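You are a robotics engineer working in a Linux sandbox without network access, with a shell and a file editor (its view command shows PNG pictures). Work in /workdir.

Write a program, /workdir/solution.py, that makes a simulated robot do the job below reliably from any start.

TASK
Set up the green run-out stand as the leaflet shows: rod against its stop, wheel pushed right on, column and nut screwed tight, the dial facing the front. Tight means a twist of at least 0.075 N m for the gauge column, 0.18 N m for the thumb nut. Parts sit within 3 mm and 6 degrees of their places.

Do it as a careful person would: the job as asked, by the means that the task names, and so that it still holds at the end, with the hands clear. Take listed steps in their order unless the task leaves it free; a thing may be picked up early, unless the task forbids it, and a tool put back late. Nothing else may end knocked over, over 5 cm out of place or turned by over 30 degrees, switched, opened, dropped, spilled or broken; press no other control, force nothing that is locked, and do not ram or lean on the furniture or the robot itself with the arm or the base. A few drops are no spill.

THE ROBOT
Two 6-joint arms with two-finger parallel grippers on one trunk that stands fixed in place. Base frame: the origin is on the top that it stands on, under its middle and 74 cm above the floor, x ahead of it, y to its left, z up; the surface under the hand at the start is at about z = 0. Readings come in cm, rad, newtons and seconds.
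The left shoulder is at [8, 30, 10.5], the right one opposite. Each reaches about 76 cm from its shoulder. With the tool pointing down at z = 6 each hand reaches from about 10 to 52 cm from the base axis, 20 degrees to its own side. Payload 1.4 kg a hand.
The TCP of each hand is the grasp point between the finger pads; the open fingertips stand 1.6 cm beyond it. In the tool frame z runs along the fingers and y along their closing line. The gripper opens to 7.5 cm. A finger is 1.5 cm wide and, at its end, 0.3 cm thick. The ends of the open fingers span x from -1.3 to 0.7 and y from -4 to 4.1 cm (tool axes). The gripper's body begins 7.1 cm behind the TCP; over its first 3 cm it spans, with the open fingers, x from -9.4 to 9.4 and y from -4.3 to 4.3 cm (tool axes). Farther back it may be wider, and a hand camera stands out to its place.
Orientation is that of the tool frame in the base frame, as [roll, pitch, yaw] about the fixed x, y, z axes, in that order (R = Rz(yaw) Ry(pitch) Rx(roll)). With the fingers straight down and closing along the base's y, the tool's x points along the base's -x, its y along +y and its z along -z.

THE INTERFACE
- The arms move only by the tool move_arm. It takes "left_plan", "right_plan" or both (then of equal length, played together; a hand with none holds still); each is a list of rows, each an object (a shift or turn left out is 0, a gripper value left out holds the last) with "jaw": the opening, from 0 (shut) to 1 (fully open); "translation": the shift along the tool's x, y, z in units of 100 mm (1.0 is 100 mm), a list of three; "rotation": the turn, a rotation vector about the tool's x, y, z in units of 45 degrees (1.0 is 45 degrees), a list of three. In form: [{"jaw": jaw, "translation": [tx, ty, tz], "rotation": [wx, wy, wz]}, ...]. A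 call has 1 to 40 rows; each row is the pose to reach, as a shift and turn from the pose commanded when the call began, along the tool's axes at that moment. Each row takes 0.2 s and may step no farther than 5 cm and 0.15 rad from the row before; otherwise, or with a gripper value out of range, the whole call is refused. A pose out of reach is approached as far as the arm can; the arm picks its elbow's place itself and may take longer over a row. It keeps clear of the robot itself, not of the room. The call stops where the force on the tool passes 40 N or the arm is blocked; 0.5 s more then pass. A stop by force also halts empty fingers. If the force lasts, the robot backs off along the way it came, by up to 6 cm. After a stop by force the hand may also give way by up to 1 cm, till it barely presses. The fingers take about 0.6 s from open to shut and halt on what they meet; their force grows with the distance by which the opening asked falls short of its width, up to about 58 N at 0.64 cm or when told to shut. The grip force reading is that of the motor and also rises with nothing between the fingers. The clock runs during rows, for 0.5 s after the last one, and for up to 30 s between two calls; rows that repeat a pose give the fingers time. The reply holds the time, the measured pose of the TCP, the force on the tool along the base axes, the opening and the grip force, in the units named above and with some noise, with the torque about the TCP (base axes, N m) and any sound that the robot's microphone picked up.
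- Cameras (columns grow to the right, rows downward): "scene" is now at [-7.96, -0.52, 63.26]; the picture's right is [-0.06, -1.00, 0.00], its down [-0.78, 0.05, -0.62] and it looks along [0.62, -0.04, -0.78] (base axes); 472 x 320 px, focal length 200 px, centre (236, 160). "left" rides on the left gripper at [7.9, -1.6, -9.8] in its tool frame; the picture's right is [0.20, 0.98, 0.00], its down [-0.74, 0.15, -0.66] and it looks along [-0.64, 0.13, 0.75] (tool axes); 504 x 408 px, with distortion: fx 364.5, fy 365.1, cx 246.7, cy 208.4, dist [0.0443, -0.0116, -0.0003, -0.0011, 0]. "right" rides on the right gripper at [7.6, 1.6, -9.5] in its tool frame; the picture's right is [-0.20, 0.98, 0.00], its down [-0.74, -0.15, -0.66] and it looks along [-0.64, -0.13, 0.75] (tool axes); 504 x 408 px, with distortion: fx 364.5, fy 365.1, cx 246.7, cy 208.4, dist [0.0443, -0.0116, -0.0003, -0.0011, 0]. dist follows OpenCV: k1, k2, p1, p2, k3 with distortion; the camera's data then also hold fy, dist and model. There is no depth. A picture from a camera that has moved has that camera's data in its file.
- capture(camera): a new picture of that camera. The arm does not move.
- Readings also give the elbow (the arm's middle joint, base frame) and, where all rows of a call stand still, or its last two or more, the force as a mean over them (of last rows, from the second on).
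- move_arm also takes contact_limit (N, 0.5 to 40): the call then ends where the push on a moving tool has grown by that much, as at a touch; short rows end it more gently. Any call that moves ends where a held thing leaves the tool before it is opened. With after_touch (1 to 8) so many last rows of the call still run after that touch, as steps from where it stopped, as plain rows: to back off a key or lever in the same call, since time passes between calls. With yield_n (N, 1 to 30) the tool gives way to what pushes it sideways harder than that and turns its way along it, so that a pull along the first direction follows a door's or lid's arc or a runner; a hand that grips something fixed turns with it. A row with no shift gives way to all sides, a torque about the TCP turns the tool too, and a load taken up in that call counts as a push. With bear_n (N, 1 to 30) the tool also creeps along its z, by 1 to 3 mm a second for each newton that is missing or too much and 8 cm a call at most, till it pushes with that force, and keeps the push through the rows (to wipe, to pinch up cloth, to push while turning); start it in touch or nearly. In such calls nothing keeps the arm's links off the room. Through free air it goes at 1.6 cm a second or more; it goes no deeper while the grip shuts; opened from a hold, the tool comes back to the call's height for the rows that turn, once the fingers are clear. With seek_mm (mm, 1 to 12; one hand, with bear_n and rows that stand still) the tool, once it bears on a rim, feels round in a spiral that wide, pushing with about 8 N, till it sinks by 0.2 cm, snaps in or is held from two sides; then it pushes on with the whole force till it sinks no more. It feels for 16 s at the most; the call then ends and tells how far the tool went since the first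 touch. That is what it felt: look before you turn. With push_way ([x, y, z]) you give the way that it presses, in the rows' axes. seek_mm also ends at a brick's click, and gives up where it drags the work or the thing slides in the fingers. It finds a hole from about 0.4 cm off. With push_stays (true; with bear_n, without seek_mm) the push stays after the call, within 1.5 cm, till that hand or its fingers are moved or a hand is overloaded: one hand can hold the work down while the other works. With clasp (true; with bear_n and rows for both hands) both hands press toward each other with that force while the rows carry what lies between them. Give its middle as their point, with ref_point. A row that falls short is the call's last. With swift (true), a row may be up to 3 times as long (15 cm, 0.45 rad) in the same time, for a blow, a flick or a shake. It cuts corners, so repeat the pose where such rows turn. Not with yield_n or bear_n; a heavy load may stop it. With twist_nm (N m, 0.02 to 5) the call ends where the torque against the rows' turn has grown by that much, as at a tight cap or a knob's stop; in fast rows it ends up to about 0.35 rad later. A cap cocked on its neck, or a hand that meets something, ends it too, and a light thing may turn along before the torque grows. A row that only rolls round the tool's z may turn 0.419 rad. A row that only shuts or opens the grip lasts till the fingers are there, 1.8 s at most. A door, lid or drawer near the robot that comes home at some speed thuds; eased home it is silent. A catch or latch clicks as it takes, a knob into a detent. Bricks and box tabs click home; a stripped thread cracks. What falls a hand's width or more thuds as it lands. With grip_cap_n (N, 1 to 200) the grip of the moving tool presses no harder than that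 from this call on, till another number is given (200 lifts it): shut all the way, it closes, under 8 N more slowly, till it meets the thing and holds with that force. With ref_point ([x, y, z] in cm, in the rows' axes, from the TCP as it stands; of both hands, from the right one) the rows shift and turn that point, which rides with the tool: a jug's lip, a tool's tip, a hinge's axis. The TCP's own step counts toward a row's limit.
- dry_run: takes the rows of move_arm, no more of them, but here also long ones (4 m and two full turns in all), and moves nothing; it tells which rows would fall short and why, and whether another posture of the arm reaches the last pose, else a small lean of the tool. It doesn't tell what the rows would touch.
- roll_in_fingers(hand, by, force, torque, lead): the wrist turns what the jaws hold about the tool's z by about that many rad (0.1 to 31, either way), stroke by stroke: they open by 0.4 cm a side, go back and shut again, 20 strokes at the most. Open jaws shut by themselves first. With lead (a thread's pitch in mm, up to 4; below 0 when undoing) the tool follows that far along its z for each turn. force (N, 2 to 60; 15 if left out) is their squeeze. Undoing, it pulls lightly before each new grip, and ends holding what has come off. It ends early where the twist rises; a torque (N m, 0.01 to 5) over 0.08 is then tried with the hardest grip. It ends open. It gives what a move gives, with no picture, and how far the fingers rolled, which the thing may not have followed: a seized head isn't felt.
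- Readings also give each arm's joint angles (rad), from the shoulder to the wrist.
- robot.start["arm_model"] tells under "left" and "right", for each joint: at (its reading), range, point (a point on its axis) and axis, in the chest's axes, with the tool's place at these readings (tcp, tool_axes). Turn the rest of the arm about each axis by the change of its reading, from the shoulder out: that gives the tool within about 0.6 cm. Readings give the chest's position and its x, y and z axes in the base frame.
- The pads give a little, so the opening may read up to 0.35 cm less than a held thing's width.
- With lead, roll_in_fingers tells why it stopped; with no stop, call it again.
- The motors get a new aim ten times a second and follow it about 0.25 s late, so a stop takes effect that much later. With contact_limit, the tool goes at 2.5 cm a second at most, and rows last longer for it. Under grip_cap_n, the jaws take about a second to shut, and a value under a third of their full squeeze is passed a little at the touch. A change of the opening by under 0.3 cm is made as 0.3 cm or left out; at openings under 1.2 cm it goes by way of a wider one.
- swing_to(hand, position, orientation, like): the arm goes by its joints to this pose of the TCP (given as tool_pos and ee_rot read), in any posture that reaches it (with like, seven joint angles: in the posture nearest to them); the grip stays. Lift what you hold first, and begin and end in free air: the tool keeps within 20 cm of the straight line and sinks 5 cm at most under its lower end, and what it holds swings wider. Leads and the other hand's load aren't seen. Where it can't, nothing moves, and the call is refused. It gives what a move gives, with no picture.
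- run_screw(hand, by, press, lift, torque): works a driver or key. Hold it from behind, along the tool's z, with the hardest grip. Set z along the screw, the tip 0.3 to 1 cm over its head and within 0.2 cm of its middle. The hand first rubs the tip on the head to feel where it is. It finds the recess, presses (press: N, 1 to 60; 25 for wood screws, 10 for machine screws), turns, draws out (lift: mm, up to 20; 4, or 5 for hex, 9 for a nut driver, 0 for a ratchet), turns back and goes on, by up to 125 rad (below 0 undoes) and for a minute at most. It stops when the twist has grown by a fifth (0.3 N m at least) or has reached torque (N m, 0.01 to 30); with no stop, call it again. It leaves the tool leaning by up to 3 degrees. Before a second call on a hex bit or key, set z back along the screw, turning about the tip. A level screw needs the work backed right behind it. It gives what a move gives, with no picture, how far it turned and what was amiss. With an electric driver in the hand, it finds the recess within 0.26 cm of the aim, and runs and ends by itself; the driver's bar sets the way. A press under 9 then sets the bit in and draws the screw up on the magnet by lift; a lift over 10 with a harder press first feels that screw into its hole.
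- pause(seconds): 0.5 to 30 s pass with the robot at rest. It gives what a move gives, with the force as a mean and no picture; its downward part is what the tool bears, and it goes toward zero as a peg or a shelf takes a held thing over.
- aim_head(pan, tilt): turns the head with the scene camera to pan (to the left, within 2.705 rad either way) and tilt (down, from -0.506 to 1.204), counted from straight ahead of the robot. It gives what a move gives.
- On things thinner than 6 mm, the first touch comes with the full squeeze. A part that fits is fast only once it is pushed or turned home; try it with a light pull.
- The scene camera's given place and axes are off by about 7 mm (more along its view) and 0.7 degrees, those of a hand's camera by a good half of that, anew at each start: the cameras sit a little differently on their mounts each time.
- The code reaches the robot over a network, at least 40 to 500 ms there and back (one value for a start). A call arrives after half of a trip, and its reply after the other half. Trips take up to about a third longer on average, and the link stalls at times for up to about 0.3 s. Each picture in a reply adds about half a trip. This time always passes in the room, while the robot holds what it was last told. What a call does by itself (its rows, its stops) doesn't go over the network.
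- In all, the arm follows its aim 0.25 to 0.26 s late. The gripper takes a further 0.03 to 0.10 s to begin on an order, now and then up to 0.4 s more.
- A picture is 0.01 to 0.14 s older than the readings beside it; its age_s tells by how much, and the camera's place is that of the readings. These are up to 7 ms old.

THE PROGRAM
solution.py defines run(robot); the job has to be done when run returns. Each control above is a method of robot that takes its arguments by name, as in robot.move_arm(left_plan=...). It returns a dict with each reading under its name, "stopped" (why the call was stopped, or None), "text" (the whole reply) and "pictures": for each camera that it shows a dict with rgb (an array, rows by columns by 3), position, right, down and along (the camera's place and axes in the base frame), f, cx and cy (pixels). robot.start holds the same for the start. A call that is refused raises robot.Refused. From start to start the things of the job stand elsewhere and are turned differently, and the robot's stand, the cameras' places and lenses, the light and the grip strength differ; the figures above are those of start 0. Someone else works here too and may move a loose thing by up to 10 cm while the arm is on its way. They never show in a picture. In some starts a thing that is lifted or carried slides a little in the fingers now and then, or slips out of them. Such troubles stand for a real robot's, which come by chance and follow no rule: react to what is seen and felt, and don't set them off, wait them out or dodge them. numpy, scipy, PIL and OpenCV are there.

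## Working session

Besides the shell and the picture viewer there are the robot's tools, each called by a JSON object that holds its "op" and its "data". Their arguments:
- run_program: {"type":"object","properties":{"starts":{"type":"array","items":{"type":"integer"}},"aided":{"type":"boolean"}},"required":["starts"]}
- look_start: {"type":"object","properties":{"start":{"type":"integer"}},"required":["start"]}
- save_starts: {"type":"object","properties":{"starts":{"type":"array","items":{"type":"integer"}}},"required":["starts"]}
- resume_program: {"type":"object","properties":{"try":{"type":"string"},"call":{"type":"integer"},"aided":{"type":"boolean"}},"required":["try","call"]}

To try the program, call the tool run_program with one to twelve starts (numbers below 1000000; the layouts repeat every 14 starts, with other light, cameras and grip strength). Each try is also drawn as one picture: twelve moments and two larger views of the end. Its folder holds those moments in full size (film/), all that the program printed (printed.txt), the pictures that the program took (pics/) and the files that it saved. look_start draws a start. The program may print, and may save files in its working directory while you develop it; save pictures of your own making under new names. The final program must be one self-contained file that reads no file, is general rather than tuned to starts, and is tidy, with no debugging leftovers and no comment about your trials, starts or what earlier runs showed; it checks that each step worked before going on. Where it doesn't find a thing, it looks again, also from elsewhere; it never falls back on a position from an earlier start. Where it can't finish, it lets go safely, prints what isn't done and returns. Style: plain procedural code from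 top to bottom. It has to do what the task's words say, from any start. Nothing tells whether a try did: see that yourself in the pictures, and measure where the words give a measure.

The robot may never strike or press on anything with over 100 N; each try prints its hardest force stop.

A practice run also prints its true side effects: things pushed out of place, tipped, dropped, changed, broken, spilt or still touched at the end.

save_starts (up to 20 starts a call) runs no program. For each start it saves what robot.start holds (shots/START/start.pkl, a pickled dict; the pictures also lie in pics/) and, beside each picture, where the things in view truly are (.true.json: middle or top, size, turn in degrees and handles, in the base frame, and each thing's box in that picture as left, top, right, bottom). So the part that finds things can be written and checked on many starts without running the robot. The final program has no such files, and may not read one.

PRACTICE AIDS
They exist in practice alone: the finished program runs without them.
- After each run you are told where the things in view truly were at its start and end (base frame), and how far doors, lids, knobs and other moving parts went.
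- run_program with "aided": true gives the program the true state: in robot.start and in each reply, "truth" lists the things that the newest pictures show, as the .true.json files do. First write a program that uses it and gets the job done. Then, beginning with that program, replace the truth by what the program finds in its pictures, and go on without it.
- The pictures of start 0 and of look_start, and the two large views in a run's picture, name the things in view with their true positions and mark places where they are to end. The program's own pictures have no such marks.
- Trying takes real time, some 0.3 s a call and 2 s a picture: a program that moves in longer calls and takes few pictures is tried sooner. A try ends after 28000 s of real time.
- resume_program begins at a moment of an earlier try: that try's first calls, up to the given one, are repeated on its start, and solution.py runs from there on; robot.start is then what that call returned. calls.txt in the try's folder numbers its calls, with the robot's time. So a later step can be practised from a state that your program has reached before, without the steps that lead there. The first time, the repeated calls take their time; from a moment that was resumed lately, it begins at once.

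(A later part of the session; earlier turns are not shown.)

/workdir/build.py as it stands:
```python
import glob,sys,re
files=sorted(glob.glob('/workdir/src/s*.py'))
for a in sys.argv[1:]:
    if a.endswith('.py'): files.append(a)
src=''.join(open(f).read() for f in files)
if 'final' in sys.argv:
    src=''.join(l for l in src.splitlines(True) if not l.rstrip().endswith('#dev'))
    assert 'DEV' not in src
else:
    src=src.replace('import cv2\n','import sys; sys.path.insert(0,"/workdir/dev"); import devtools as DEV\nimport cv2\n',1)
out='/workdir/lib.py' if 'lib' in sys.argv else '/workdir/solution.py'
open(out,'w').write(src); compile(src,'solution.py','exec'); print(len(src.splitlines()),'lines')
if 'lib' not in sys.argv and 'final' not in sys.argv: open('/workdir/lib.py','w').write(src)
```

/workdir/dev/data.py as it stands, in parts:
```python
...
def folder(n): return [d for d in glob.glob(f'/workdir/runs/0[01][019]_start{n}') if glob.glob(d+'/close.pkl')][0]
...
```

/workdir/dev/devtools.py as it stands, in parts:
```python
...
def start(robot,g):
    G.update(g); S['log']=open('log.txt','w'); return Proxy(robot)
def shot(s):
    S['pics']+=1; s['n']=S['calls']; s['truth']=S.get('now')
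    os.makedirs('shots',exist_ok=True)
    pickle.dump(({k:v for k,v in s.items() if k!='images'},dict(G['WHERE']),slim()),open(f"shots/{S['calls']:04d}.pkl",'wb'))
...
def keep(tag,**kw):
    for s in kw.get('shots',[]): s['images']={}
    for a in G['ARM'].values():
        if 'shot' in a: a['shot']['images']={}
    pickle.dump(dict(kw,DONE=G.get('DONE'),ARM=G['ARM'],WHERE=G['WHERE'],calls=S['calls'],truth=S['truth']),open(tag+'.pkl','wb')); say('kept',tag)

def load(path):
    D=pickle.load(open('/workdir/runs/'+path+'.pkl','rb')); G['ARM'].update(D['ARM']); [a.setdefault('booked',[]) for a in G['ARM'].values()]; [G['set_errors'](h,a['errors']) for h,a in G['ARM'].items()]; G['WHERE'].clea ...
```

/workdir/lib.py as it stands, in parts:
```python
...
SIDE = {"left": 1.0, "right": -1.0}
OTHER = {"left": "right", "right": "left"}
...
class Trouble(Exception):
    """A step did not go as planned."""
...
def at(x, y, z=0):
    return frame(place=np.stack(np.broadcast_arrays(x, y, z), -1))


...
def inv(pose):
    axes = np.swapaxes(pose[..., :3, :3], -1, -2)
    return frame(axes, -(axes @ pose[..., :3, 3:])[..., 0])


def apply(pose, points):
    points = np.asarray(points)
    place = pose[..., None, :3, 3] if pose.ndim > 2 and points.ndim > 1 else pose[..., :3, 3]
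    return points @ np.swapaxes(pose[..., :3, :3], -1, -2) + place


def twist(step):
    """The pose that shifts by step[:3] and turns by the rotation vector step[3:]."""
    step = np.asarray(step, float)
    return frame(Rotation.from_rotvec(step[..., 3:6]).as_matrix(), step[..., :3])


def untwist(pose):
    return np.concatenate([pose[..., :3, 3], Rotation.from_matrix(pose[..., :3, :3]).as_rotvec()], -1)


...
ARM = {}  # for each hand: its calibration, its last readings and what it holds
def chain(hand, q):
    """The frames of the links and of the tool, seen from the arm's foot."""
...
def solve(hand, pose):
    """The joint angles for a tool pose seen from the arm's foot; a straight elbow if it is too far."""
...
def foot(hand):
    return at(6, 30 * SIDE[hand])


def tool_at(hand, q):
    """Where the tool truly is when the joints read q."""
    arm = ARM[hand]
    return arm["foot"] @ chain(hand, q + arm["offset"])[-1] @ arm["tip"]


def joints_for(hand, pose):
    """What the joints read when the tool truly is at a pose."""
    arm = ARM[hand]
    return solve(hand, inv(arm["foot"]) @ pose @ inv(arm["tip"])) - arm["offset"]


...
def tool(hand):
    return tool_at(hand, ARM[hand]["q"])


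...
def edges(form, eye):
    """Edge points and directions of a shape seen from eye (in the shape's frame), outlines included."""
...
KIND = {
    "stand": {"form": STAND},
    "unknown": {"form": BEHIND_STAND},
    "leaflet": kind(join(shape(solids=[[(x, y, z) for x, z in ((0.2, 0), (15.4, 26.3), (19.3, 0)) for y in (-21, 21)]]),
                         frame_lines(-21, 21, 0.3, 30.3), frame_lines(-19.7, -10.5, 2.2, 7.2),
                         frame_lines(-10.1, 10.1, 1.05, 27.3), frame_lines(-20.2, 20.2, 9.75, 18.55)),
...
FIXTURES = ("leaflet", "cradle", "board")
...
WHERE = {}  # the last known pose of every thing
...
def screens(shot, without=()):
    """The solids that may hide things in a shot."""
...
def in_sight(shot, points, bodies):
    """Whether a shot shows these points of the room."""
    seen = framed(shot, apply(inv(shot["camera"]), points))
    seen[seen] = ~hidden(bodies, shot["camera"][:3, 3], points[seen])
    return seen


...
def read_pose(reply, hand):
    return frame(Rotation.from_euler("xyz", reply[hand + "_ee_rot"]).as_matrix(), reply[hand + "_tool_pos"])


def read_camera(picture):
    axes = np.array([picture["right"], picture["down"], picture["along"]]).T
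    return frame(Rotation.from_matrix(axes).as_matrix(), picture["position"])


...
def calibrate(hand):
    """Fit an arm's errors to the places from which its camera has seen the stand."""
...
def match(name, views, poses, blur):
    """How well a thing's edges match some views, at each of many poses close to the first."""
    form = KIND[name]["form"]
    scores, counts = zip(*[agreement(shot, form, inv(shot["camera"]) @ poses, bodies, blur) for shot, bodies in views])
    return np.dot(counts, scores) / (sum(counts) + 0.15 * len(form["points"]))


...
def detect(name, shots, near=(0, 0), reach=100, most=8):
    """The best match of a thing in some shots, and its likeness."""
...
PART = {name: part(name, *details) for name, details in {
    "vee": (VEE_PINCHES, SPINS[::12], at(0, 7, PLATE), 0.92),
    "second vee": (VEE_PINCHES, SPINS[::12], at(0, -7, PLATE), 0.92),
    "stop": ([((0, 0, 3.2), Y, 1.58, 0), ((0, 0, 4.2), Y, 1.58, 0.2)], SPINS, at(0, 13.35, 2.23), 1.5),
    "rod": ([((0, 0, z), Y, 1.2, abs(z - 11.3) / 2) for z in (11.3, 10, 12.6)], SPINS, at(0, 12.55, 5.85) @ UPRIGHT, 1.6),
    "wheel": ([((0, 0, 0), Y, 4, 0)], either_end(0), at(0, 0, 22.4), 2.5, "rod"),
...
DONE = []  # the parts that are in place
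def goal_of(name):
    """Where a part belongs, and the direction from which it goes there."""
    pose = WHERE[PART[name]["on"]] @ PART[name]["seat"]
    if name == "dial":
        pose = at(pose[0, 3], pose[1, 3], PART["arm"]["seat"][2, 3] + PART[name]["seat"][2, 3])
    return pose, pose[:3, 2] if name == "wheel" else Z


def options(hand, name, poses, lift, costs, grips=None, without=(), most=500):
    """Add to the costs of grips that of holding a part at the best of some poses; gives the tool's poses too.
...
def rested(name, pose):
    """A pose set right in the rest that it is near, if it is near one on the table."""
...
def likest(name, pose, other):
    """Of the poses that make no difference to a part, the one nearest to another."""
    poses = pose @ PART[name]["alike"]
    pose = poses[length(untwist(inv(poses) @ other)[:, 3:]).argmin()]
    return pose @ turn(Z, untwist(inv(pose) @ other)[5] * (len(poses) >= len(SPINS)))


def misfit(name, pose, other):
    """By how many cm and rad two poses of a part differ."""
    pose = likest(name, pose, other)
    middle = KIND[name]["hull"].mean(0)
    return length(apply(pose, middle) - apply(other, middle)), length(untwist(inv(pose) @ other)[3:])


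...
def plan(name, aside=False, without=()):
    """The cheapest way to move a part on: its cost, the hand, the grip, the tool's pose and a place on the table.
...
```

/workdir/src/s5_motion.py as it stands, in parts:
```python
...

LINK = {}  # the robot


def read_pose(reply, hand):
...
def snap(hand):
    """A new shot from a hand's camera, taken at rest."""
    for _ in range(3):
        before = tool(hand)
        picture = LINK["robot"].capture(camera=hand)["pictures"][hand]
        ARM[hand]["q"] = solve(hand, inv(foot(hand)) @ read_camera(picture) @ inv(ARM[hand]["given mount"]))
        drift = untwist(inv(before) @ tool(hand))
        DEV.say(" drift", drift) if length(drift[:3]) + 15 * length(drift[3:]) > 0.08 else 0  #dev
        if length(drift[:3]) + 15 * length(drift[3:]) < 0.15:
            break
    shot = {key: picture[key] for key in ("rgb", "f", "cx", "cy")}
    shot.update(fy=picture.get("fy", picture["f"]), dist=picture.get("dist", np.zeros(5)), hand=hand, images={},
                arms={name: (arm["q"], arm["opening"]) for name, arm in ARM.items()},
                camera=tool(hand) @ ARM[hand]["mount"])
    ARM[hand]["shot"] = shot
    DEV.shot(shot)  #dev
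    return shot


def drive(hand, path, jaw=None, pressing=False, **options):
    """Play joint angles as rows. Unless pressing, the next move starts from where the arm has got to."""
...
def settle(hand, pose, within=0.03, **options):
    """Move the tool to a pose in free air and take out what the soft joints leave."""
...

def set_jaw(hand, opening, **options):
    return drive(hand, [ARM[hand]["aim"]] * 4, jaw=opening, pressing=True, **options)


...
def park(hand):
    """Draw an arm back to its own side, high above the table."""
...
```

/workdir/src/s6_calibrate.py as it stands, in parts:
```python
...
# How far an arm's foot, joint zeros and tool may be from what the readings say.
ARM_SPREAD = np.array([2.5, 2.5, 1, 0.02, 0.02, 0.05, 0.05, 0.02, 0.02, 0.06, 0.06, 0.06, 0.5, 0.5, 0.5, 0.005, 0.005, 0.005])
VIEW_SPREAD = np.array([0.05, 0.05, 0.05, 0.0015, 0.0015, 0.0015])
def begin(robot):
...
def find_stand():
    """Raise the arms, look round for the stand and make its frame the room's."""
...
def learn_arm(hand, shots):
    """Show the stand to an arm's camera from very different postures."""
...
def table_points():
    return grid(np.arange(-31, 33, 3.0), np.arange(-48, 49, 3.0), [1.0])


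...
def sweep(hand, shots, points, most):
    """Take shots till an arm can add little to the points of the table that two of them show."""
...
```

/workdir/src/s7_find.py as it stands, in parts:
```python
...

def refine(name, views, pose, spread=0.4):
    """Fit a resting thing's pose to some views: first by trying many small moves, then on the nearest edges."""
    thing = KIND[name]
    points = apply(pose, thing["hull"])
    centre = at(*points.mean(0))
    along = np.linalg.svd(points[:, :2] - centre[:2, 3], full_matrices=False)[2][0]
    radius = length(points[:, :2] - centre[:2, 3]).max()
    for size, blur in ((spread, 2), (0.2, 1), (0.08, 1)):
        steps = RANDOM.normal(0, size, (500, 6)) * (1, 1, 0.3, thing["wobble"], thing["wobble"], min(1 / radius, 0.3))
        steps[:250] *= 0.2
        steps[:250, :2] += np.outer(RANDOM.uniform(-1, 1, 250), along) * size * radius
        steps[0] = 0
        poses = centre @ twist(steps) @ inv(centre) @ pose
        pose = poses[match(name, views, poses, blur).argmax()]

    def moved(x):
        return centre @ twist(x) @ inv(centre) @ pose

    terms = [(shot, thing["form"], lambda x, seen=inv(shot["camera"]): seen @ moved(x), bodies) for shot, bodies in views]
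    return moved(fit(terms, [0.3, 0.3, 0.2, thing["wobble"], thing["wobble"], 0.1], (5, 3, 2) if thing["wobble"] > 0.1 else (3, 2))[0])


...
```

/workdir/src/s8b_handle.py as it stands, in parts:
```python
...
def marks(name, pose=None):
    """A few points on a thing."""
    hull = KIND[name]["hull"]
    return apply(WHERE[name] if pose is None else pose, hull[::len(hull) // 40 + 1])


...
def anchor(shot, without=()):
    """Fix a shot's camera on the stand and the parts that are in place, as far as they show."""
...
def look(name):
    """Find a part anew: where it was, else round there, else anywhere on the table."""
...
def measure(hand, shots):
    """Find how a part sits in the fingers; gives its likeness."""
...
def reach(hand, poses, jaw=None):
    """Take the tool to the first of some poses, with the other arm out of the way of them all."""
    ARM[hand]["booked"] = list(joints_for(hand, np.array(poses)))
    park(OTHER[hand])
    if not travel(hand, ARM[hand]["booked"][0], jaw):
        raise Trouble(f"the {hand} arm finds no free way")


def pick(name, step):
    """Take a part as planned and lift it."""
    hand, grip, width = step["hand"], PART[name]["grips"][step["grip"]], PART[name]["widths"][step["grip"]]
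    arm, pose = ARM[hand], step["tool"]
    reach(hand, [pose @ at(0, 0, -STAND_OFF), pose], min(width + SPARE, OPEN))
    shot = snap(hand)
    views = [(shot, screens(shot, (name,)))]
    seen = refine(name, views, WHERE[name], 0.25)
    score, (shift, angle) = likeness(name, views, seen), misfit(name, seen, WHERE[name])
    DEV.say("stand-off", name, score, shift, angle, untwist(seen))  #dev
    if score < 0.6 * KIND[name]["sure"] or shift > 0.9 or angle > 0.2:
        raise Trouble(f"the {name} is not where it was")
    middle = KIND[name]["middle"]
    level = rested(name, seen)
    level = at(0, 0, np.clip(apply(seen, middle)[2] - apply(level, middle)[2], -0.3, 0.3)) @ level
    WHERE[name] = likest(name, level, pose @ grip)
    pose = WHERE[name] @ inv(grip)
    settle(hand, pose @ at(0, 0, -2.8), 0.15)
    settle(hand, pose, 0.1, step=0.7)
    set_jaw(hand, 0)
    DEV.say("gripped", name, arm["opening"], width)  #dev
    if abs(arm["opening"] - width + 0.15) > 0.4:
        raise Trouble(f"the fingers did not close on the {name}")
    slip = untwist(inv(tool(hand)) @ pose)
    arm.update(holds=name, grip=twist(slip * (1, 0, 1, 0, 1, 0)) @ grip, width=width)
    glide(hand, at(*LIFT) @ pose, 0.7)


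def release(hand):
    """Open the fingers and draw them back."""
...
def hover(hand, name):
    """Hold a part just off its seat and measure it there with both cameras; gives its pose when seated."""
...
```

```bash
cd /workdir; cat > tmp/t.py <<'E'
import sys,pickle,numpy as np
sys.path.insert(0,'/workdir'); import lib as S
from lib import *
D=pickle.load(open('runs/009_start0/survey.pkl','rb')); ARM.update(D['ARM'])
for hand,r0,r,pic in pickle.load(open('runs/017_start0/m.pkl','rb')):
    j=np.array(r[hand+'_joint angles']); T=read_pose(r,hand); C=read_camera(pic)
    q=solve(hand,inv(foot(hand))@T); qc=solve(hand,inv(foot(hand))@C@inv(ARM[hand]['given mount']))
    jj=j[[0,1,3,4,5,6]]; F=foot(hand)@chain(hand,jj)[-1]
    Tc=C@inv(ARM[hand]['given mount'])
    print(hand[0],'q-j',(q-jj)*1000,'qc-j',(qc-jj)*1000,'T-F',T[:3,3]-F[:3,3],'C-F',Tc[:3,3]-F[:3,3])
E
python tmp/t.py
```

```text
l q-j [-1.643  0.77  -1.115  0.816 -1.414 -0.093] qc-j [-5.854  1.991 -1.937  1.601 -4.898 -3.089] T-F [0.032 0.017 0.028] C-F [0.089 0.07  0.052]
l q-j [-0.652 -0.06   0.018  0.774 -1.309  0.474] qc-j [ 4.442  0.936 -1.136  3.374  0.774  5.248] T-F [-0.013  0.014 -0.011] C-F [-0.114 -0.008 -0.011]
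l q-j [ 2.447 -0.894 -1.565  0.243  2.293  1.851] qc-j [ 5.063 -6.882  0.597  4.113  6.344  3.367] T-F [-0.002 -0.021  0.073] C-F [-0.089  0.039  0.027]
l q-j [-0.939  1.072 -0.497  0.963 -0.062 -1.862] qc-j [ 0.665 -3.697  0.917  3.974  2.031 -0.041] T-F [ 0.016  0.023 -0.015] C-F [-0.111  0.035  0.05 ]
l q-j [ 1.401 -0.542  1.133  1.452  0.098 -0.038] qc-j [-0.961  1.771 -1.93   2.692 -3.656 -1.784] T-F [-0.076  0.006 -0.027] C-F [-0.021 -0.007  0.031]
l q-j [ 1.417 -0.203  0.565  0.563  0.85   0.084] qc-j [ 3.171 -3.32   5.225  1.438  1.081  2.941] T-F [-0.037  0.002  0.001] C-F [-0.133  0.098 -0.013]
l q-j [ 0.667  0.033  1.889 -1.994 -0.239  0.197] qc-j [ 4.716 -3.886  4.905  1.163  2.599  3.23 ] T-F [-0.013 -0.021 -0.048] C-F [-0.171  0.047 -0.083]
l q-j [-0.334 -0.327  1.635 -2.622 -0.839 -0.648] qc-j [ 1.394 -4.591  6.479 -1.557  1.61   1.257] T-F [ 0.013 -0.016 -0.019] C-F [-0.116  0.085 -0.034]
l q-j [ 0.059 -0.188 -0.701  0.377 -0.015 -1.742] qc-j [ 3.826  1.73  -3.272  2.647  1.016  2.128] T-F [0.006 0.002 0.024] C-F [-0.062 -0.041  0.055]
r q-j [-1.338  1.803 -0.629  1.487 -1.372 -2.562] qc-j [-3.655  2.327 -2.824  5.15  -2.177 -5.569] T-F [ 0.006 -0.024 -0.017] C-F [ 0.027 -0.075  0.021]
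r q-j [ 0.846  0.249  1.405 -1.039 -0.158 -1.123] qc-j [ 4.432  4.747 -6.408  6.414  1.15   4.018] T-F [-0.025  0.001 -0.044] C-F [-0.108  0.081  0.034]
r q-j [-0.932 -0.446 -0.514  1.843  0.552  1.542] qc-j [ 2.036  0.775 -3.982  4.365  1.106  2.847] T-F [ 0.003 -0.045  0.019] C-F [-0.057  0.012  0.074]
r q-j [ 0.587  1.325 -1.013  0.767  0.05   0.078] qc-j [  6.25  -10.672  10.76   -4.071   2.95    6.464] T-F [-0.008  0.019 -0.018] C-F [-0.288 -0.014  0.043]
r q-j [ 0.111 -1.182  0.611 -0.114  1.217  0.824] qc-j [-3.481 -1.703 -0.356  2.619 -1.265 -3.199] T-F [ 0.002 -0.018  0.012] C-F [ 0.026 -0.107  0.046]
r q-j [ 0.394  0.628 -0.242  0.1    0.599 -0.746] qc-j [ 6.563 -1.146 -1.017  1.376  3.515  5.031] T-F [ 0.003  0.004 -0.015] C-F [-0.154  0.112  0.059]
r q-j [-0.497 -2.434  0.988 -0.831 -0.163 -0.214] qc-j [ 6.633 -9.955  5.163 -1.487  2.86   5.807] T-F [ 0.005 -0.013  0.05 ] C-F [-0.234  0.073  0.142]
r q-j [ 0.282 -1.258  0.212 -1.451  0.618  0.158] qc-j [16.655 -2.227 -1.031  4.032 10.141 15.601] T-F [0.009 0.01  0.034] C-F [-0.253  0.064  0.067]
r q-j [-0.285 -0.556 -1.014  1.249  0.854 -0.908] qc-j [-0.459 -0.182 -3.057  3.301  0.654 -1.54 ] T-F [ 0.002 -0.025  0.03 ] C-F [ 0.001 -0.03   0.072]
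```

```bash
cd /workdir; cat > tmp/t.py <<'E'
import sys,re
sys.path.insert(0,'/workdir/dev')
from data import *
DEV.say=lambda *a:None
for n in range(0,14,2):
    D=load(n,'survey'); dr={}
    for l in open(folder(n)+'/log.txt'):
        m=re.match(r'\[(\d+) .*drift \[(.*)\]',l)
        if m: dr[int(m[1])]=np.array(m[2].split(),float)
    for hand in S.SIDE:
        A=S.ARM[hand]; V=list(A['views']); V2=[]
        for q,C,W in V:
            s=[s for s in D['shots'] if s['hand']==hand and np.allclose(s['arms'][hand][0],q)][0]
            d=dr.get(s['n']-1,dr.get(s['n'],np.zeros(6)))
            V2.append((S.joints_for(hand,S.tool_at(hand,q)@S.inv(S.twist(d))),C,W))
        o=f'{n} {hand[0]} {len(V)}'
        for v in (V,V2):
            A['views']=v; S.calibrate(hand)
            q,C,W=(np.array(e) for e in zip(*v)); m=S.untwist(S.inv(C)@S.tool_at(hand,q)@A['mount'])
            o+=f" | chi {np.sqrt((( W@m[...,None])**2).mean()):.2f} pos {np.sqrt((m[:,:3]**2).sum(1).mean()):.3f} rot {np.sqrt((m[:,3:]**2).sum(1).mean())*1000:.1f} tip {A['errors'][12:15]}"
        print(o)
E
python tmp/t.py
```

```text
0 l 18 | chi 0.94 pos 0.128 rot 5.5 tip [ 0.046  0.098 -0.102] | chi 0.96 pos 0.131 rot 5.8 tip [-0.007  0.005 -0.027]
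0 r 15 | chi 0.96 pos 0.068 rot 4.0 tip [ 0.105 -0.081 -0.081] | chi 0.96 pos 0.072 rot 4.0 tip [-0.03  -0.007 -0.106]
2 l 16 | chi 0.84 pos 0.134 rot 4.6 tip [ 0.072 -0.111 -0.233] | chi 0.87 pos 0.131 rot 4.7 tip [ 0.017 -0.022 -0.217]
2 r 14 | chi 1.00 pos 0.179 rot 6.5 tip [-0.1   -0.126  0.085] | chi 1.06 pos 0.178 rot 6.9 tip [0.006 0.015 0.005]
4 l 14 | chi 0.86 pos 0.130 rot 3.3 tip [ 0.059 -0.081  0.02 ] | chi 0.88 pos 0.135 rot 3.4 tip [-0.031  0.012  0.025]
4 r 16 | chi 0.72 pos 0.085 rot 3.4 tip [-0.142 -0.145 -0.092] | chi 0.75 pos 0.094 rot 3.5 tip [-0.029  0.013 -0.137]
6 l 16 | chi 0.80 pos 0.107 rot 3.8 tip [ 0.111  0.02  -0.112] | chi 0.90 pos 0.118 rot 4.3 tip [ 0.033  0.005 -0.069]
6 r 15 | chi 1.08 pos 0.121 rot 5.5 tip [-0.016 -0.179  0.16 ] | chi 1.04 pos 0.110 rot 5.3 tip [-0.037 -0.011  0.072]
8 l 19 | chi 0.76 pos 0.118 rot 4.1 tip [ 0.095  0.013 -0.126] | chi 0.85 pos 0.126 rot 4.3 tip [-0.    -0.004 -0.112]
8 r 13 | chi 0.81 pos 0.094 rot 3.6 tip [ 0.04  -0.162 -0.086] | chi 0.88 pos 0.108 rot 3.8 tip [ 0.007 -0.012 -0.123]
10 l 15 | chi 1.40 pos 0.149 rot 6.0 tip [ 0.071  0.005 -0.145] | chi 1.54 pos 0.156 rot 6.4 tip [ 0.018  0.004 -0.071]
10 r 16 | chi 1.00 pos 0.276 rot 8.3 tip [-0.023 -0.109 -0.024] | chi 0.98 pos 0.276 rot 8.4 tip [-0.014 -0.013 -0.022]
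12 l 15 | chi 0.83 pos 0.122 rot 4.5 tip [ 0.027 -0.1   -0.308] | chi 0.89 pos 0.126 rot 4.8 tip [ 0.007 -0.006 -0.276]
12 r 14 | chi 1.01 pos 0.137 rot 4.1 tip [-0.136 -0.054  0.099] | chi 1.00 pos 0.149 rot 4.2 tip [-0.021 -0.036  0.074]
```

```bash
cd /workdir; cat > tmp/t.py <<'E'
import sys,pickle,numpy as np
sys.path.insert(0,'/workdir'); import lib as S
from lib import *
L=pickle.load(open('runs/016_start0/k.pkl','rb')); hand='left'; A=[];B=[]
for aim,q,F,T in L:
    P=chain(hand,q)[-1]; J=np.array([untwist(inv(P)@chain(hand,q+d)[-1])/1e-5 for d in 1e-5*np.eye(6)])
    J=np.c_[J[:,:3]@P[:3,:3].T/100,J[:,3:]@P[:3,:3].T]
    A.append(aim-q); B.append(-J@np.r_[F,T])
A=np.array(A);B=np.array(B)
for j in range(6):
    k,c=np.polyfit(A[:,j],B[:,j],1); print(j,round(k,1),round(c,2),'resid',np.std(B[:,j]-k*A[:,j]-c).round(3),'range',np.std(A[:,j]).round(4))
E
python tmp/t.py
```

```text
0 74.1 -0.02 resid 0.13 range 0.0065
1 53.3 0.36 resid 0.377 range 0.0113
2 65.1 -0.63 resid 0.485 range 0.0078
3 17.9 0.05 resid 0.307 range 0.019
4 12.0 -0.05 resid 0.093 range 0.0178
5 10.2 0.02 resid 0.063 range 0.012
```

```bash
cd /workdir; python - <<'E'
p='src/s5_motion.py'; s=open(p).read()
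a=s.index('    """A new shot from a hand'); b=s.index('    shot = {key: picture')
s=s[:a]+'''    """A new shot from the camera of a hand at rest."""
    picture = LINK["robot"].capture(camera=hand)["pictures"][hand]
'''+s[b:]
s=s.replace('''def set_jaw(''','''def strain(hand, q, point, force):
    """How far beyond q the soft joints have to aim for the tool to push at a point with a force."""
    local = apply(inv(tool_at(hand, q)), point)
    return (apply(tool_at(hand, q + 1e-4 * np.eye(6)), local) - point) @ force * 100 / STIFFNESS


def set_jaw(''')
s=s.replace('''LINK = {}  # the robot
''','''LINK = {}  # the robot
STIFFNESS = np.array([80, 80, 80, 15, 10, 10])  # of the joints, in N m per rad
''')
open(p,'w').write(s)
p='src/s6_calibrate.py'; s=open(p).read()
s=s.replace("0.06, 0.06, 0.06, 0.5, 0.5, 0.5,","0.06, 0.06, 0.06, 0.05, 0.05, 0.3,")
open(p,'w').write(s)
p='src/s8b_handle.py'; s=open(p).read()
s+='''

def lower(hand, goal, way, depth):
    """Lower a held part on its way to a goal till it is stopped; gives the height at which that is.

    While the part is more than depth from the goal, what the joints lag is made up for.
    """
    arm = ARM[hand]
    seated, bias = goal @ inv(arm["grip"]), np.zeros(6)
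    asked = height = (WHERE[arm["holds"]] - goal)[:3, 3] @ way
    while asked > -0.7 and height - asked < 0.7:
        heights = np.linspace(asked, asked - np.clip(abs(height - depth) / 2, 0.35, 1), 4)[1:]
        path = joints_for(hand, at(*np.outer(heights, way).T) @ seated) + bias
        drive(hand, list(path), pressing=True)
        asked, height = heights[-1], (WHERE[arm["holds"]] - goal)[:3, 3] @ way
        DEV.say("lower", asked, height, WHERE[arm["holds"]][:3, 3] - goal[:3, 3], untwist(WHERE[arm["holds"]] @ inv(goal))[3:])  #dev
        if height > depth + 0.1:
            bias += 0.7 * (joints_for(hand, at(*way * height) @ seated) - arm["q"])
    return height


def insert(hand, name):
    """Put a held part on its seat."""
    arm, way, depth = ARM[hand], goal_of(name)[1], PART[name]["depth"]
    goal = hover(hand, name)
    for attempt in range(5):
        settle(hand, at(*way * (depth + 1.2)) @ goal @ inv(arm["grip"]), 0.15)
        height = lower(hand, goal, way, depth)
        DEV.say("inserted", name, attempt, height)  #dev
        measure(hand, [anchor(snap(hand)), anchor(snap(OTHER[hand]))])
        if height < 0.2 or PART[name]["screwed"] or name == "wheel":
            return
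    raise Trouble(f"the {name} does not go in")


def put_down(hand, name, place):
    """Leave a held part on the table."""
    arm = ARM[hand]
    costs, tools = options(hand, name, place @ PART[name]["alike"], 2 * Z, np.zeros(1), (arm["grip"][None], np.array([arm["width"]])))
    if costs[0] == np.inf:
        raise Trouble(f"the {name} cannot be put down as it is held")
    reach(hand, [at(0, 0, 2) @ tools[0], tools[0]])
    lower(hand, tools[0] @ arm["grip"], Z, 0.3)
    release(hand)
'''
open(p,'w').write(s)
E
cat > src/s9_main.py <<'E'


# ---------------------------------------------------------------- the job

def survey():
    """Calibrate the arms and find everything on the table."""
    shots = find_stand()
    for hand in SIDE:
        learn_arm(hand, shots)
        sweep(hand, shots, table_points(), 10)
        park(hand)
    for name in FIXTURES + ("vee", "second vee", "stop", "wheel", "rod", "sleeve", "nut", "dial", "arm", "column"):
        score, pose = detect(name, shots)
        DEV.say("found", name, score, pose is not None and untwist(pose))  #dev
        if score > 0.55 * KIND[name]["sure"]:
            WHERE[name] = pose
    if "leaflet" in WHERE:
        del WHERE["unknown"]
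    DEV.keep("survey", shots=shots)  #dev


def run(robot):
    robot = DEV.start(robot, globals())  #dev
    begin(robot)
    survey()
E
cat > dev/main_x5.py <<'E'

def move(name, aside=False):
    for k in range(3):
        look(name); step = plan(name, aside); DEV.say('plan', name, step['cost'], step['hand'], untwist(step['tool']), step['place'] is not None); hand = step['hand']
        pick(name, step)
        if step['place'] is None:
            insert(hand, name); return hand
        put_down(hand, name, step['place'])
        if aside: return

def run(robot):
    robot = DEV.start(robot, globals())
    begin(robot); survey()
    move('dial', True)
    for name in ('vee', 'second vee', 'stop', 'rod'):
        release(move(name)); look(name); DONE.append(name); DEV.keep(name)
E
python build.py dev/main_x5.py
```

```text
1626 lines
```

{"op": "run_program", "data": {"starts": [0], "aided": true}}

```text
start 0: the program crashed; ended at 543 s after 228 calls; force stops 0; side effects: none; picture: runs/018_start0/film.png
truly, at the start (base frame, cm): dowelled vee block middle [16.1, 18.8, 2.3], turned 64.0 degrees; dowelled vee block middle [27.0, 30.6, 2.3], turned 95.0 degrees; end stop middle [38.2, -38.0, 3.7], turned -84.0 degrees; test rod middle [44.4, 32.6, 3.2], turned -79.0 degrees; turning wheel middle [38.5, 27.4, 4.2], turned -79.0 degrees; height sleeve middle [47.4, -17.2, 2.5], turned -88.0 degrees; gauge arm middle [43.7, -28.8, 0.7], turned -90.0 degrees; dial gauge middle [40.0, -13.8, 3.2], turned -112.0 degrees; gauge column middle [16.2, -24.1, 0.9], turned -147.0 degrees; thumb nut middle [29.5, -28.2, 0.8], turned 48.0 degrees; cradle board middle [40.9, 31.9, 1.6], turned -79.0 degrees; gauge board middle [42.2, -37.6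, 2.8], turned -84.0 degrees; leaflet middle [62.4, 2.1, 13.3], turned -90.0 degrees
truly, at the end (base frame, cm): dowelled vee block middle [30.0, 3.5, 4.5], turned 90.0 degrees; dowelled vee block middle [30.0, -10.5, 4.5], turned 90.0 degrees; end stop middle [30.0, 9.9, 4.9], turned 34.0 degrees; test rod middle [44.4, 32.6, 3.2], turned -79.0 degrees; turning wheel middle [38.5, 27.4, 4.2], turned -79.0 degrees; height sleeve middle [47.4, -17.2, 2.5], turned -88.0 degrees; gauge arm middle [43.7, -28.8, 0.7], turned -90.0 degrees; dial gauge middle [16.4, -2.0, 1.0], turned 56.0 degrees; gauge column middle [16.2, -24.1, 0.9], turned -147.0 degrees; thumb nut middle [29.5, -28.2, 0.8], turned 48.0 degrees; cradle board middle [40.9, 31.9, 1.6], turned -79.0 degrees; gauge board middle [42.1, -37.6, 2.8], turned -84.0 degrees; leaflet middle [62.4, 2.1, 13.3], turned -90.0 degrees
Traceback (most recent call last):
  File "solution.py", line 1626, in run
    release(move(name)); look(name); DONE.append(name); DEV.keep(name)
            ~~~~^^^^^^
  File "solution.py", line 1615, in move
    pick(name, step)
    ~~~~^^^^^^^^^^^^
  File "solution.py", line 1492, in pick
    raise Trouble(f"the {name} is not where it was")
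<run_path>.Trouble: the rod is not where it was
```

```bash
cd /workdir; cat runs/018_start0/printed.txt | tail; grep -v " mv \|candidate\|match\|\] stand \|calibrated\|sweep\|anchor" runs/018_start0/log.txt | sed 's/np.float64//g' | cut -c1-170
```

```text
  File "solution.py", line 1626, in run
    release(move(name)); look(name); DONE.append(name); DEV.keep(name)
            ~~~~^^^^^^
  File "solution.py", line 1615, in move
    pick(name, step)
    ~~~~^^^^^^^^^^^^
  File "solution.py", line 1492, in pick
    raise Trouble(f"the {name} is not where it was")
<run_path>.Trouble: the rod is not where it was
[11 19s cpu1] mount left [ 0.016  0.14  -0.232 -0.002  0.001  0.   ] [86 87 41] [86 88 44]
[18 30s cpu1] mount right [ 0.234 -0.059  1.388 -0.005 -0.005  0.005] [87 86 42] [88 88 44]
[18 30s cpu2] spot 1219.423 [-1.5   -3.     0.     0.     0.     0.052]
[95 236s cpu14] found leaflet 0.741 [22.88   5.609  0.19  -0.01  -0.003 -0.015]
[95 236s cpu23] found cradle 0.352 [10.939 35.425 -0.013  0.     0.001  0.187]
[95 236s cpu25] found board 0.687 [ 12.247 -34.169  -0.017  -0.003  -0.001   0.112]
[95 236s cpu31] found vee 0.739 [-13.857  22.317  -0.026   0.004  -0.004  -0.463]
[95 236s cpu37] found second vee 0.725 [-2.973 34.189 -0.034  0.035 -0.003  0.083]
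[95 236s cpu39] found stop 0.824 [  8.21  -34.53    1.096  -0.      0.004   0.056]
[95 236s cpu40] found wheel 0.72 [ 8.546 30.889  4.15   1.562  0.134  0.129]
[95 236s cpu41] found rod 0.787 [12.169 47.886  3.246  1.569  0.145  0.145]
[95 236s cpu43] found sleeve 0.878 [ 17.418 -13.736  -0.022   0.001  -0.007   0.011]
[95 236s cpu44] found nut 0.732 [ -0.456 -24.637  -0.067  -0.004   0.011   0.004]
[95 236s cpu51] found dial 0.52 [ 8.178 -9.596  3.279 -0.269 -1.573 -0.331]
[95 236s cpu55] found arm 0.893 [ 14.769 -25.243  -0.041   0.004  -0.002   0.006]
[95 236s cpu59] found column 0.439 [-14.111 -15.666   1.535   1.67    0.106   0.104]
[95 236s cpu59] kept survey
[99 275s cpu60] look dial 0.531 [ 8.155 -9.606  3.255 -0.267 -1.543 -0.332] ((0.05498460622341007), (0.030163145004294255))
[99 275s cpu62] plan dial 8.299 right [ 8.107 -9.635  4.404 -0.595 -3.077 -0.064] True
[101 283s cpu63] stand-off dial 0.551 0.441 0.059 [ 8.017 -9.414  3.589 -0.306 -1.576 -0.293]
[107 292s cpu63] gripped dial 5.15 5.25
[110 304s cpu63] lower 1.249 1.356 [0.038 0.185 1.356] [ 0.005 -0.004 -0.002]
[111 306s cpu63] lower 0.721 0.854 [ 0.014 -0.058  0.854] [ 0.003 -0.004  0.002]
[112 307s cpu63] lower 0.371 0.456 [-0.004 -0.014  0.456] [-0.003  0.001  0.002]
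[113 309s cpu63] lower 0.021 0.411 [0.042 0.029 0.411] [0.    0.001 0.001]
[114 310s cpu63] lower -0.329 0.385 [0.061 0.024 0.385] [0.004 0.001 0.   ]
[122 331s cpu63] look vee 0.732 [-13.875  22.397   0.027   0.009   0.006  -0.43 ] ((0.08095243790498254), (0.034695206760920916))
[122 331s cpu64] plan vee 1.811 left [-14.049  22.46    2.55   -0.67   -3.069   0.   ] False
[124 338s cpu64] stand-off vee 0.758 0.112 0.03 [-13.822  22.379  -0.078   0.004  -0.001  -0.459]
[127 344s cpu64] gripped vee 2.58 2.6
[132 355s cpu64] measure vee 0.73 [ 0.012 -0.008 -0.04  -0.002 -0.004  0.002] [82 96] [95 98]
[132 355s cpu64] measure vee 0.73 [ 0.013 -0.01  -0.041 -0.002 -0.004  0.003] [83 95] [96 98]
[132 355s cpu64] held vee [ 0.086  7.103  4.735  0.007  0.008 -3.138] fk [-0.005  0.001  0.035 -0.     0.     0.001]
[134 358s cpu64] lower 1.569 1.45 [0.014 0.03  1.45 ] [ 0.    -0.     0.002]
[135 359s cpu64] lower 1.219 1.298 [ 0.075 -0.072  1.298] [-0.004 -0.004  0.001]
[136 361s cpu64] lower 0.869 0.863 [-0.012  0.04   0.863] [0.002 0.004 0.001]
[137 362s cpu64] lower 0.519 0.516 [-0.014  0.007  0.516] [0.    0.002 0.001]
[138 364s cpu64] lower 0.169 0.206 [-0.031 -0.002  0.206] [0.    0.002 0.001]
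[139 365s cpu64] lower -0.188 0.017 [ 0.011 -0.014  0.017] [-0.002  0.002  0.002]
[140 366s cpu64] lower -0.64 -0.013 [ 0.021 -0.024 -0.013] [-0.002  0.002  0.   ]
[141 368s cpu64] lower -1.106 -0.029 [ 0.016 -0.05  -0.029] [-0.004 -0.     0.   ]
[141 368s cpu64] inserted vee 0 -0.029
[143 368s cpu64] measure vee 0.696 [-0.001 -0.001 -0.013  0.001  0.002  0.002] [83 92] [95 96]
[143 368s cpu64] measure vee 0.696 [-0.001 -0.002 -0.013  0.001  0.002  0.002] [83 92] [95 96]
[143 368s cpu64] held vee [0.014 7.029 2.201 0.003 0.005 3.14 ] fk [-0.004  0.079 -0.018 -0.001 -0.     0.   ]
[151 388s cpu65] look vee 0.774 [ 0.031  7.016  2.172  0.008 -0.005 -3.14 ] ((0.08173419157600198), (0.006229830017112552))
[151 388s cpu65] kept vee
[155 398s cpu65] look second vee 0.787 [-3.029 34.058  0.017 -0.003  0.002  0.086] ((0.07925617479153299), (0.037886398160188066))
[155 398s cpu66] plan second vee 2.186 left [-3.057 34.438  2.848  1.936  2.111 -0.341] False
[157 401s cpu66] stand-off second vee 0.745 0.112 0.009 [-2.927 34.005 -0.031 -0.01  -0.001  0.082]
[162 410s cpu66] gripped second vee 5.55 5.6
[167 424s cpu66] measure second vee 0.692 [ 0.04   0.006 -0.024 -0.004 -0.007 -0.008] [99 51] [111  54]
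[167 424s cpu66] measure second vee 0.692 [ 0.044  0.006 -0.029 -0.004 -0.008 -0.007] [99 52] [111  54]
[167 424s cpu66] held second vee [ 0.073 -6.689  4.431  0.008  0.017 -3.133] fk [ 0.093 -0.029  0.036  0.004  0.005 -0.001]
[169 428s cpu66] lower 1.516 1.55 [0.009 0.007 1.55 ] [-0.001  0.002  0.003]
[170 429s cpu66] lower 1.166 1.241 [ 0.011 -0.056  1.241] [-0.003  0.002  0.003]
[171 430s cpu66] lower 0.816 0.9 [-0.003  0.034  0.9  ] [-0.     0.001 -0.003]
[172 432s cpu66] lower 0.466 0.628 [-0.082 -0.076  0.628] [-0.     0.001 -0.004]
[173 433s cpu66] lower 0.116 0.324 [0.049 0.005 0.324] [-0.002 -0.001 -0.003]
[174 435s cpu66] lower -0.234 0.014 [0.022 0.007 0.014] [-0.002 -0.001 -0.003]
[175 436s cpu66] lower -0.687 -0.033 [ 0.027  0.002 -0.033] [-0.004 -0.003 -0.005]
[176 438s cpu66] lower -1.163 -0.017 [ 0.    -0.042 -0.017] [-0.009 -0.004 -0.004]
[176 438s cpu66] inserted second vee 0 -0.017
[178 438s cpu67] measure second vee 0.664 [-0.08   0.024 -0.041 -0.001 -0.002  0.002] [96 50] [111  51]
[178 438s cpu67] measure second vee 0.664 [-0.08   0.024 -0.041 -0.001 -0.002  0.002] [96 50] [111  51]
[178 438s cpu67] held second vee [ 0.047 -6.979  2.227 -0.005  0.009  3.135] fk [ 0.114  0.026 -0.019  0.004  0.006 -0.   ]
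[186 457s cpu67] look second vee 0.787 [-0.007 -6.983  2.189 -0.002  0.     3.135] ((0.1418364239013197), (0.008150972847462653))
[186 457s cpu67] kept second vee
[190 468s cpu68] look stop 0.829 [  8.27  -34.674   1.212  -0.005  -0.005   0.034] ((0.17917808315652192), (0.010226371223449033))
[190 468s cpu69] plan stop 1.749 right [  8.048 -34.332   5.857   1.368   2.466  -0.244] False
[192 474s cpu69] stand-off stop 0.808 0.051 0.004 [  8.307 -34.66    1.191  -0.009  -0.004   0.049]
[197 482s cpu69] gripped stop 1.48 1.58
[202 496s cpu70] measure stop 0.651 [-0.031 -0.    -0.012 -0.001  0.004  0.001] [39 40] [50 46]
[202 496s cpu70] measure stop 0.65 [-0.036 -0.005 -0.008 -0.005  0.006 -0.009] [40 40] [50 46]
[202 496s cpu70] held stop [ 0.177 13.254  5.594 -0.011 -0.005  1.048] fk [ 0.065 -0.027  0.066  0.001  0.006 -0.002]
[205 500s cpu70] lower 2.07 1.959 [ 0.02  -0.013  1.959] [-0.006 -0.001 -0.001]
[206 502s cpu70] lower 1.72 1.627 [0.051 0.027 1.627] [-0.001  0.004 -0.003]
[207 503s cpu70] lower 1.37 1.23 [ 0.026 -0.04   1.23 ] [ 0.002 -0.    -0.003]
[208 505s cpu70] lower 1.02 0.879 [ 0.002 -0.026  0.879] [ 0.002 -0.    -0.001]
[209 506s cpu70] lower 0.67 0.556 [-0.027  0.019  0.556] [ 0.002 -0.001 -0.001]
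[210 508s cpu70] lower 0.198 0.153 [0.014 0.011 0.153] [ 0.004 -0.002 -0.001]
[211 509s cpu70] lower -0.476 0.085 [0.002 0.076 0.085] [ 0.012 -0.007 -0.001]
[212 510s cpu70] lower -1.183 0.053 [0.004 0.083 0.053] [ 0.017 -0.011 -0.003]
[212 510s cpu70] inserted stop 0 0.053
[214 510s cpu70] measure stop 0.658 [-0.086  0.025 -0.032 -0.001 -0.005 -0.   ] [30 25] [35 29]
[214 510s cpu70] measure stop 0.655 [-0.092  0.022 -0.027 -0.002 -0.003 -0.001] [29 25] [35 29]
[214 510s cpu70] held stop [ 0.022 13.409  2.288  0.009 -0.018  1.047] fk [ 0.088 -0.052  0.024  0.     0.006 -0.003]
[222 529s cpu70] look stop 0.812 [ 0.049 13.359  2.294 -0.002 -0.01   1.055] ((0.06061833403435918), (0.012262160296722025))
[222 529s cpu70] kept stop
[226 537s cpu71] look rod 0.794 [12.158 47.97   3.364  1.569  0.177  0.137] ((0.21327032415713584), (0.015262787934492265))
[226 537s cpu72] plan rod 1.505 left [14.225 37.155  3.782  1.835  2.194  0.112] False
[228 543s cpu72] stand-off rod 0.202 0.345 0.022 [12.072 47.944  3.292  1.565  0.159  0.121]
```

```bash
cd /workdir; python tmp/sh.py 018 1.2 2 -o 228 101 202 214
```

```text
[228, 101, 202, 214]
```

View /workdir/tmp/a.png

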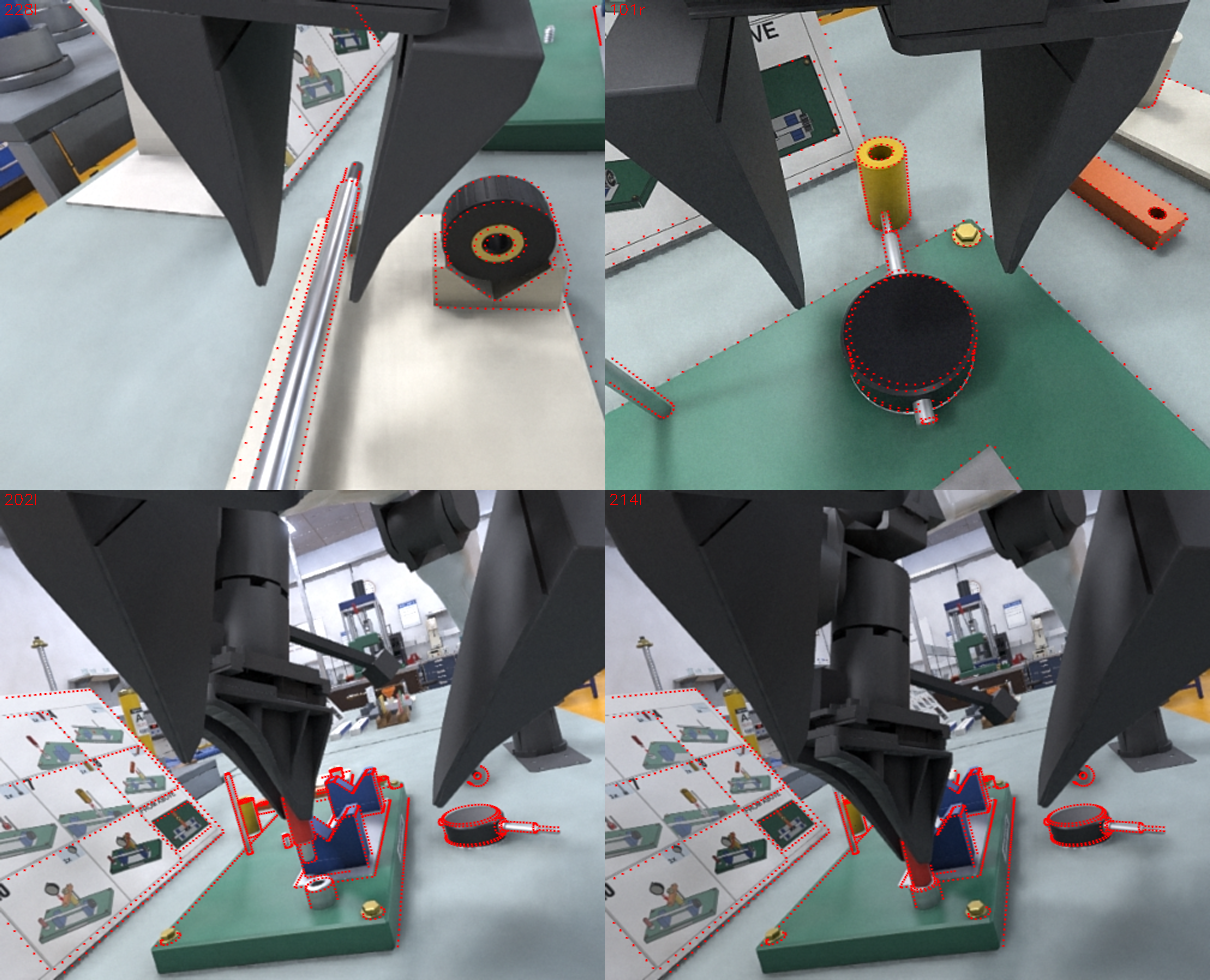

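```bash
cd /workdir; python - <<'E'
p='src/s7_find.py'; s=open(p).read()
s=s.replace('''def refine(name, views, pose, spread=0.4):
    """Fit a resting thing's pose to some views: first by trying many small moves, then on the nearest edges."""
    thing = KIND[name]
''','''def refine(name, views, pose, spread=0.4, level=False):
    """Fit a resting thing's pose to some views: first by trying many small moves, then on the nearest edges.

    With level, its height and its lean stay as they are.
    """
    thing = KIND[name]
    give = np.array([1, thing["wobble"], thing["wobble"]]) * (1e-4 if level else 1)
''')
s=s.replace('''(1, 1, 0.3, thing["wobble"], thing["wobble"], min(1 / radius, 0.3))''','''(1, 1, *give * (0.3, 1, 1), min(1 / radius, 0.3))''')
s=s.replace('''[0.3, 0.3, 0.2, thing["wobble"], thing["wobble"], 0.1]''','''[0.3, 0.3, *give * (0.2, 1, 1), 0.1]''')
open(p,'w').write(s)
p='src/s8b_handle.py'; s=open(p).read()
a=s.index('    shot = snap(hand)\n    views = [(shot, screens(shot, (name,)))]'); b=s.index('    pose = WHERE[name] @ inv(grip)')
s=s[:a]+'''    shot = anchor(snap(hand), (name,))
    views, middle = [(shot, screens(shot, (name,)))], KIND[name]["middle"]
    seen = rested(name, WHERE[name])
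    seen = at(0, 0, np.clip(apply(WHERE[name], middle)[2] - apply(seen, middle)[2], -0.3, 0.3)) @ seen
    if in_sight(shot, marks(name), views[0][1]).mean() > 0.2:
        seen = refine(name, views, seen, 0.2, level=True)
        score, (shift, angle) = match(name, views, seen[None], 0)[0], misfit(name, seen, WHERE[name])
        DEV.say("stand-off", name, score, shift, angle, untwist(seen))  #dev
        if score < 0.55 * KIND[name]["sure"] or shift > 0.9 or angle > 0.2:
            raise Trouble(f"the {name} is not where it was")
    WHERE[name] = likest(name, tool(hand) @ arm["mount"] @ inv(shot["camera"]) @ seen, pose @ grip)
'''+s[b:]
open(p,'w').write(s)
E
cat > dev/main_x5.py <<'E'

def move(name, aside=False):
    for k in range(3):
        look(name); step = plan(name, aside); DEV.say('plan', name, step['cost'], step['hand'], untwist(step['tool']), step['place'] is not None); hand = step['hand']
        pick(name, step)
        if step['place'] is None:
            insert(hand, name); return hand
        put_down(hand, name, step['place'])
        if aside: return

def run(robot):
    robot = DEV.start(robot, globals()); LINK['robot'] = robot
    DEV.load('018_start0/stop')
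    for name in ('rod',):
        release(move(name)); look(name); DONE.append(name); DEV.keep(name)
    hand = move('wheel'); DEV.keep('wheel_on', hand=hand)
E
python build.py dev/main_x5.py
cat > tmp/lg.sh <<'E'
#!/bin/bash
# lg.sh run from to [keep-pattern]
f=$(ls -d /workdir/runs/$1* | head -1); tail -4 $f/printed.txt
awk -v a=${2:-0} -v b=${3:-99999} '{n=substr($1,2)+0} n>=a && n<=b' $f/log.txt | grep -v "${4:- mv \|candidate\|match\|\] stand \|calibrated\|sweep\|anchor}" | sed 's/np.float64//g; s/\(\.[0-9][0-9][0-9]\)[0-9]*/\1/g; s/ cpu[0-9]*//; s/  */ /g' | cut -c1-${W:-170}
E
chmod +x tmp/lg.sh
```

```text
1630 lines
```

{"op": "resume_program", "data": {"try": "018_start0", "call": 222, "aided": true}}

```text
start 0: the program crashed; ended at 543 s after 6 calls; force stops 0; side effects: none; picture: runs/019_start0/film.png
truly, at the start (base frame, cm): dowelled vee block middle [16.1, 18.8, 2.3], turned 64.0 degrees; dowelled vee block middle [27.0, 30.6, 2.3], turned 95.0 degrees; end stop middle [38.2, -38.0, 3.7], turned -84.0 degrees; test rod middle [44.4, 32.6, 3.2], turned -79.0 degrees; turning wheel middle [38.5, 27.4, 4.2], turned -79.0 degrees; height sleeve middle [47.4, -17.2, 2.5], turned -88.0 degrees; gauge arm middle [43.7, -28.8, 0.7], turned -90.0 degrees; dial gauge middle [40.0, -13.8, 3.2], turned -112.0 degrees; gauge column middle [16.2, -24.1, 0.9], turned -147.0 degrees; thumb nut middle [29.5, -28.2, 0.8], turned 48.0 degrees; cradle board middle [40.9, 31.9, 1.6], turned -79.0 degrees; gauge board middle [42.2, -37.6, 2.8], turned -84.0 degrees; leaflet middle [62.4, 2.1, 13.3], turned -90.0 degrees
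truly, at the end (base frame, cm): dowelled vee block middle [30.0, 3.5, 4.5], turned 90.0 degrees; dowelled vee block middle [30.0, -10.5, 4.5], turned 90.0 degrees; end stop middle [30.0, 9.9, 4.9], turned 34.0 degrees; test rod middle [44.4, 32.6, 3.2], turned -79.0 degrees; turning wheel middle [38.5, 27.4, 4.2], turned -79.0 degrees; height sleeve middle [47.4, -17.2, 2.5], turned -88.0 degrees; gauge arm middle [43.7, -28.8, 0.7], turned -90.0 degrees; dial gauge middle [16.4, -2.0, 1.0], turned 56.0 degrees; gauge column middle [16.2, -24.1, 0.9], turned -147.0 degrees; thumb nut middle [29.5, -28.2, 0.8], turned 48.0 degrees; cradle board middle [40.9, 31.9, 1.6], turned -79.0 degrees; gauge board middle [42.1, -37.6, 2.8], turned -84.0 degrees; leaflet middle [62.4, 2.1, 13.3], turned -90.0 degrees
Traceback (most recent call last):
  File "solution.py", line 1629, in run
    release(move(name)); look(name); DONE.append(name); DEV.keep(name)
            ~~~~^^^^^^
  File "solution.py", line 1619, in move
    pick(name, step)
    ~~~~^^^^^^^^^^^^
  File "solution.py", line 1499, in pick
    raise Trouble(f"the {name} is not where it was")
<run_path>.Trouble: the rod is not where it was
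```

```bash
cd /workdir; tmp/lg.sh 019
```

```text
    ~~~~^^^^^^^^^^^^
  File "solution.py", line 1499, in pick
    raise Trouble(f"the {name} is not where it was")
<run_path>.Trouble: the rod is not where it was
[226 537s] look rod 0.774 [12.186 47.999 3.361 1.535 0.13 0.125] ((0.580), (0.040))
[226 537s] plan rod 1.433 left [13.848 37.138 4.2 1.843 2.132 0.089] False
[228 543s] stand-off rod 0.74 1.294 0.028 [11.976 49.225 3.361 1.536 0.109 0.103]
```

```bash
cd /workdir; for d in runs/010_*; do echo $d $(stat -c %y $d/solution.py | cut -c12-19) $(stat -c %y $d/film.png | cut -c12-19) $(ls -tr $d/shots | head -1 | xargs -I{} stat -c %y $d/shots/{} | cut -c12-19) $(tail -1 $d/calls.txt); done; python tmp/sh.py 019 1.0 3 -o 223-228
```

```text
runs/010_start4 18:47:58 00:00:00 18:48:06 185 329.6 s move_arm
runs/010_start5 18:47:59 00:00:00 18:48:06 185 399.0 s move_arm
runs/010_start6 18:48:11 00:00:00 18:48:18 173 374.7 s move_arm
runs/010_start7 18:47:58 00:00:00 18:48:05 191 339.5 s move_arm
runs/010_start8 18:47:58 00:00:00 18:48:05 186 347.6 s move_arm
[224, 226, 228]
```

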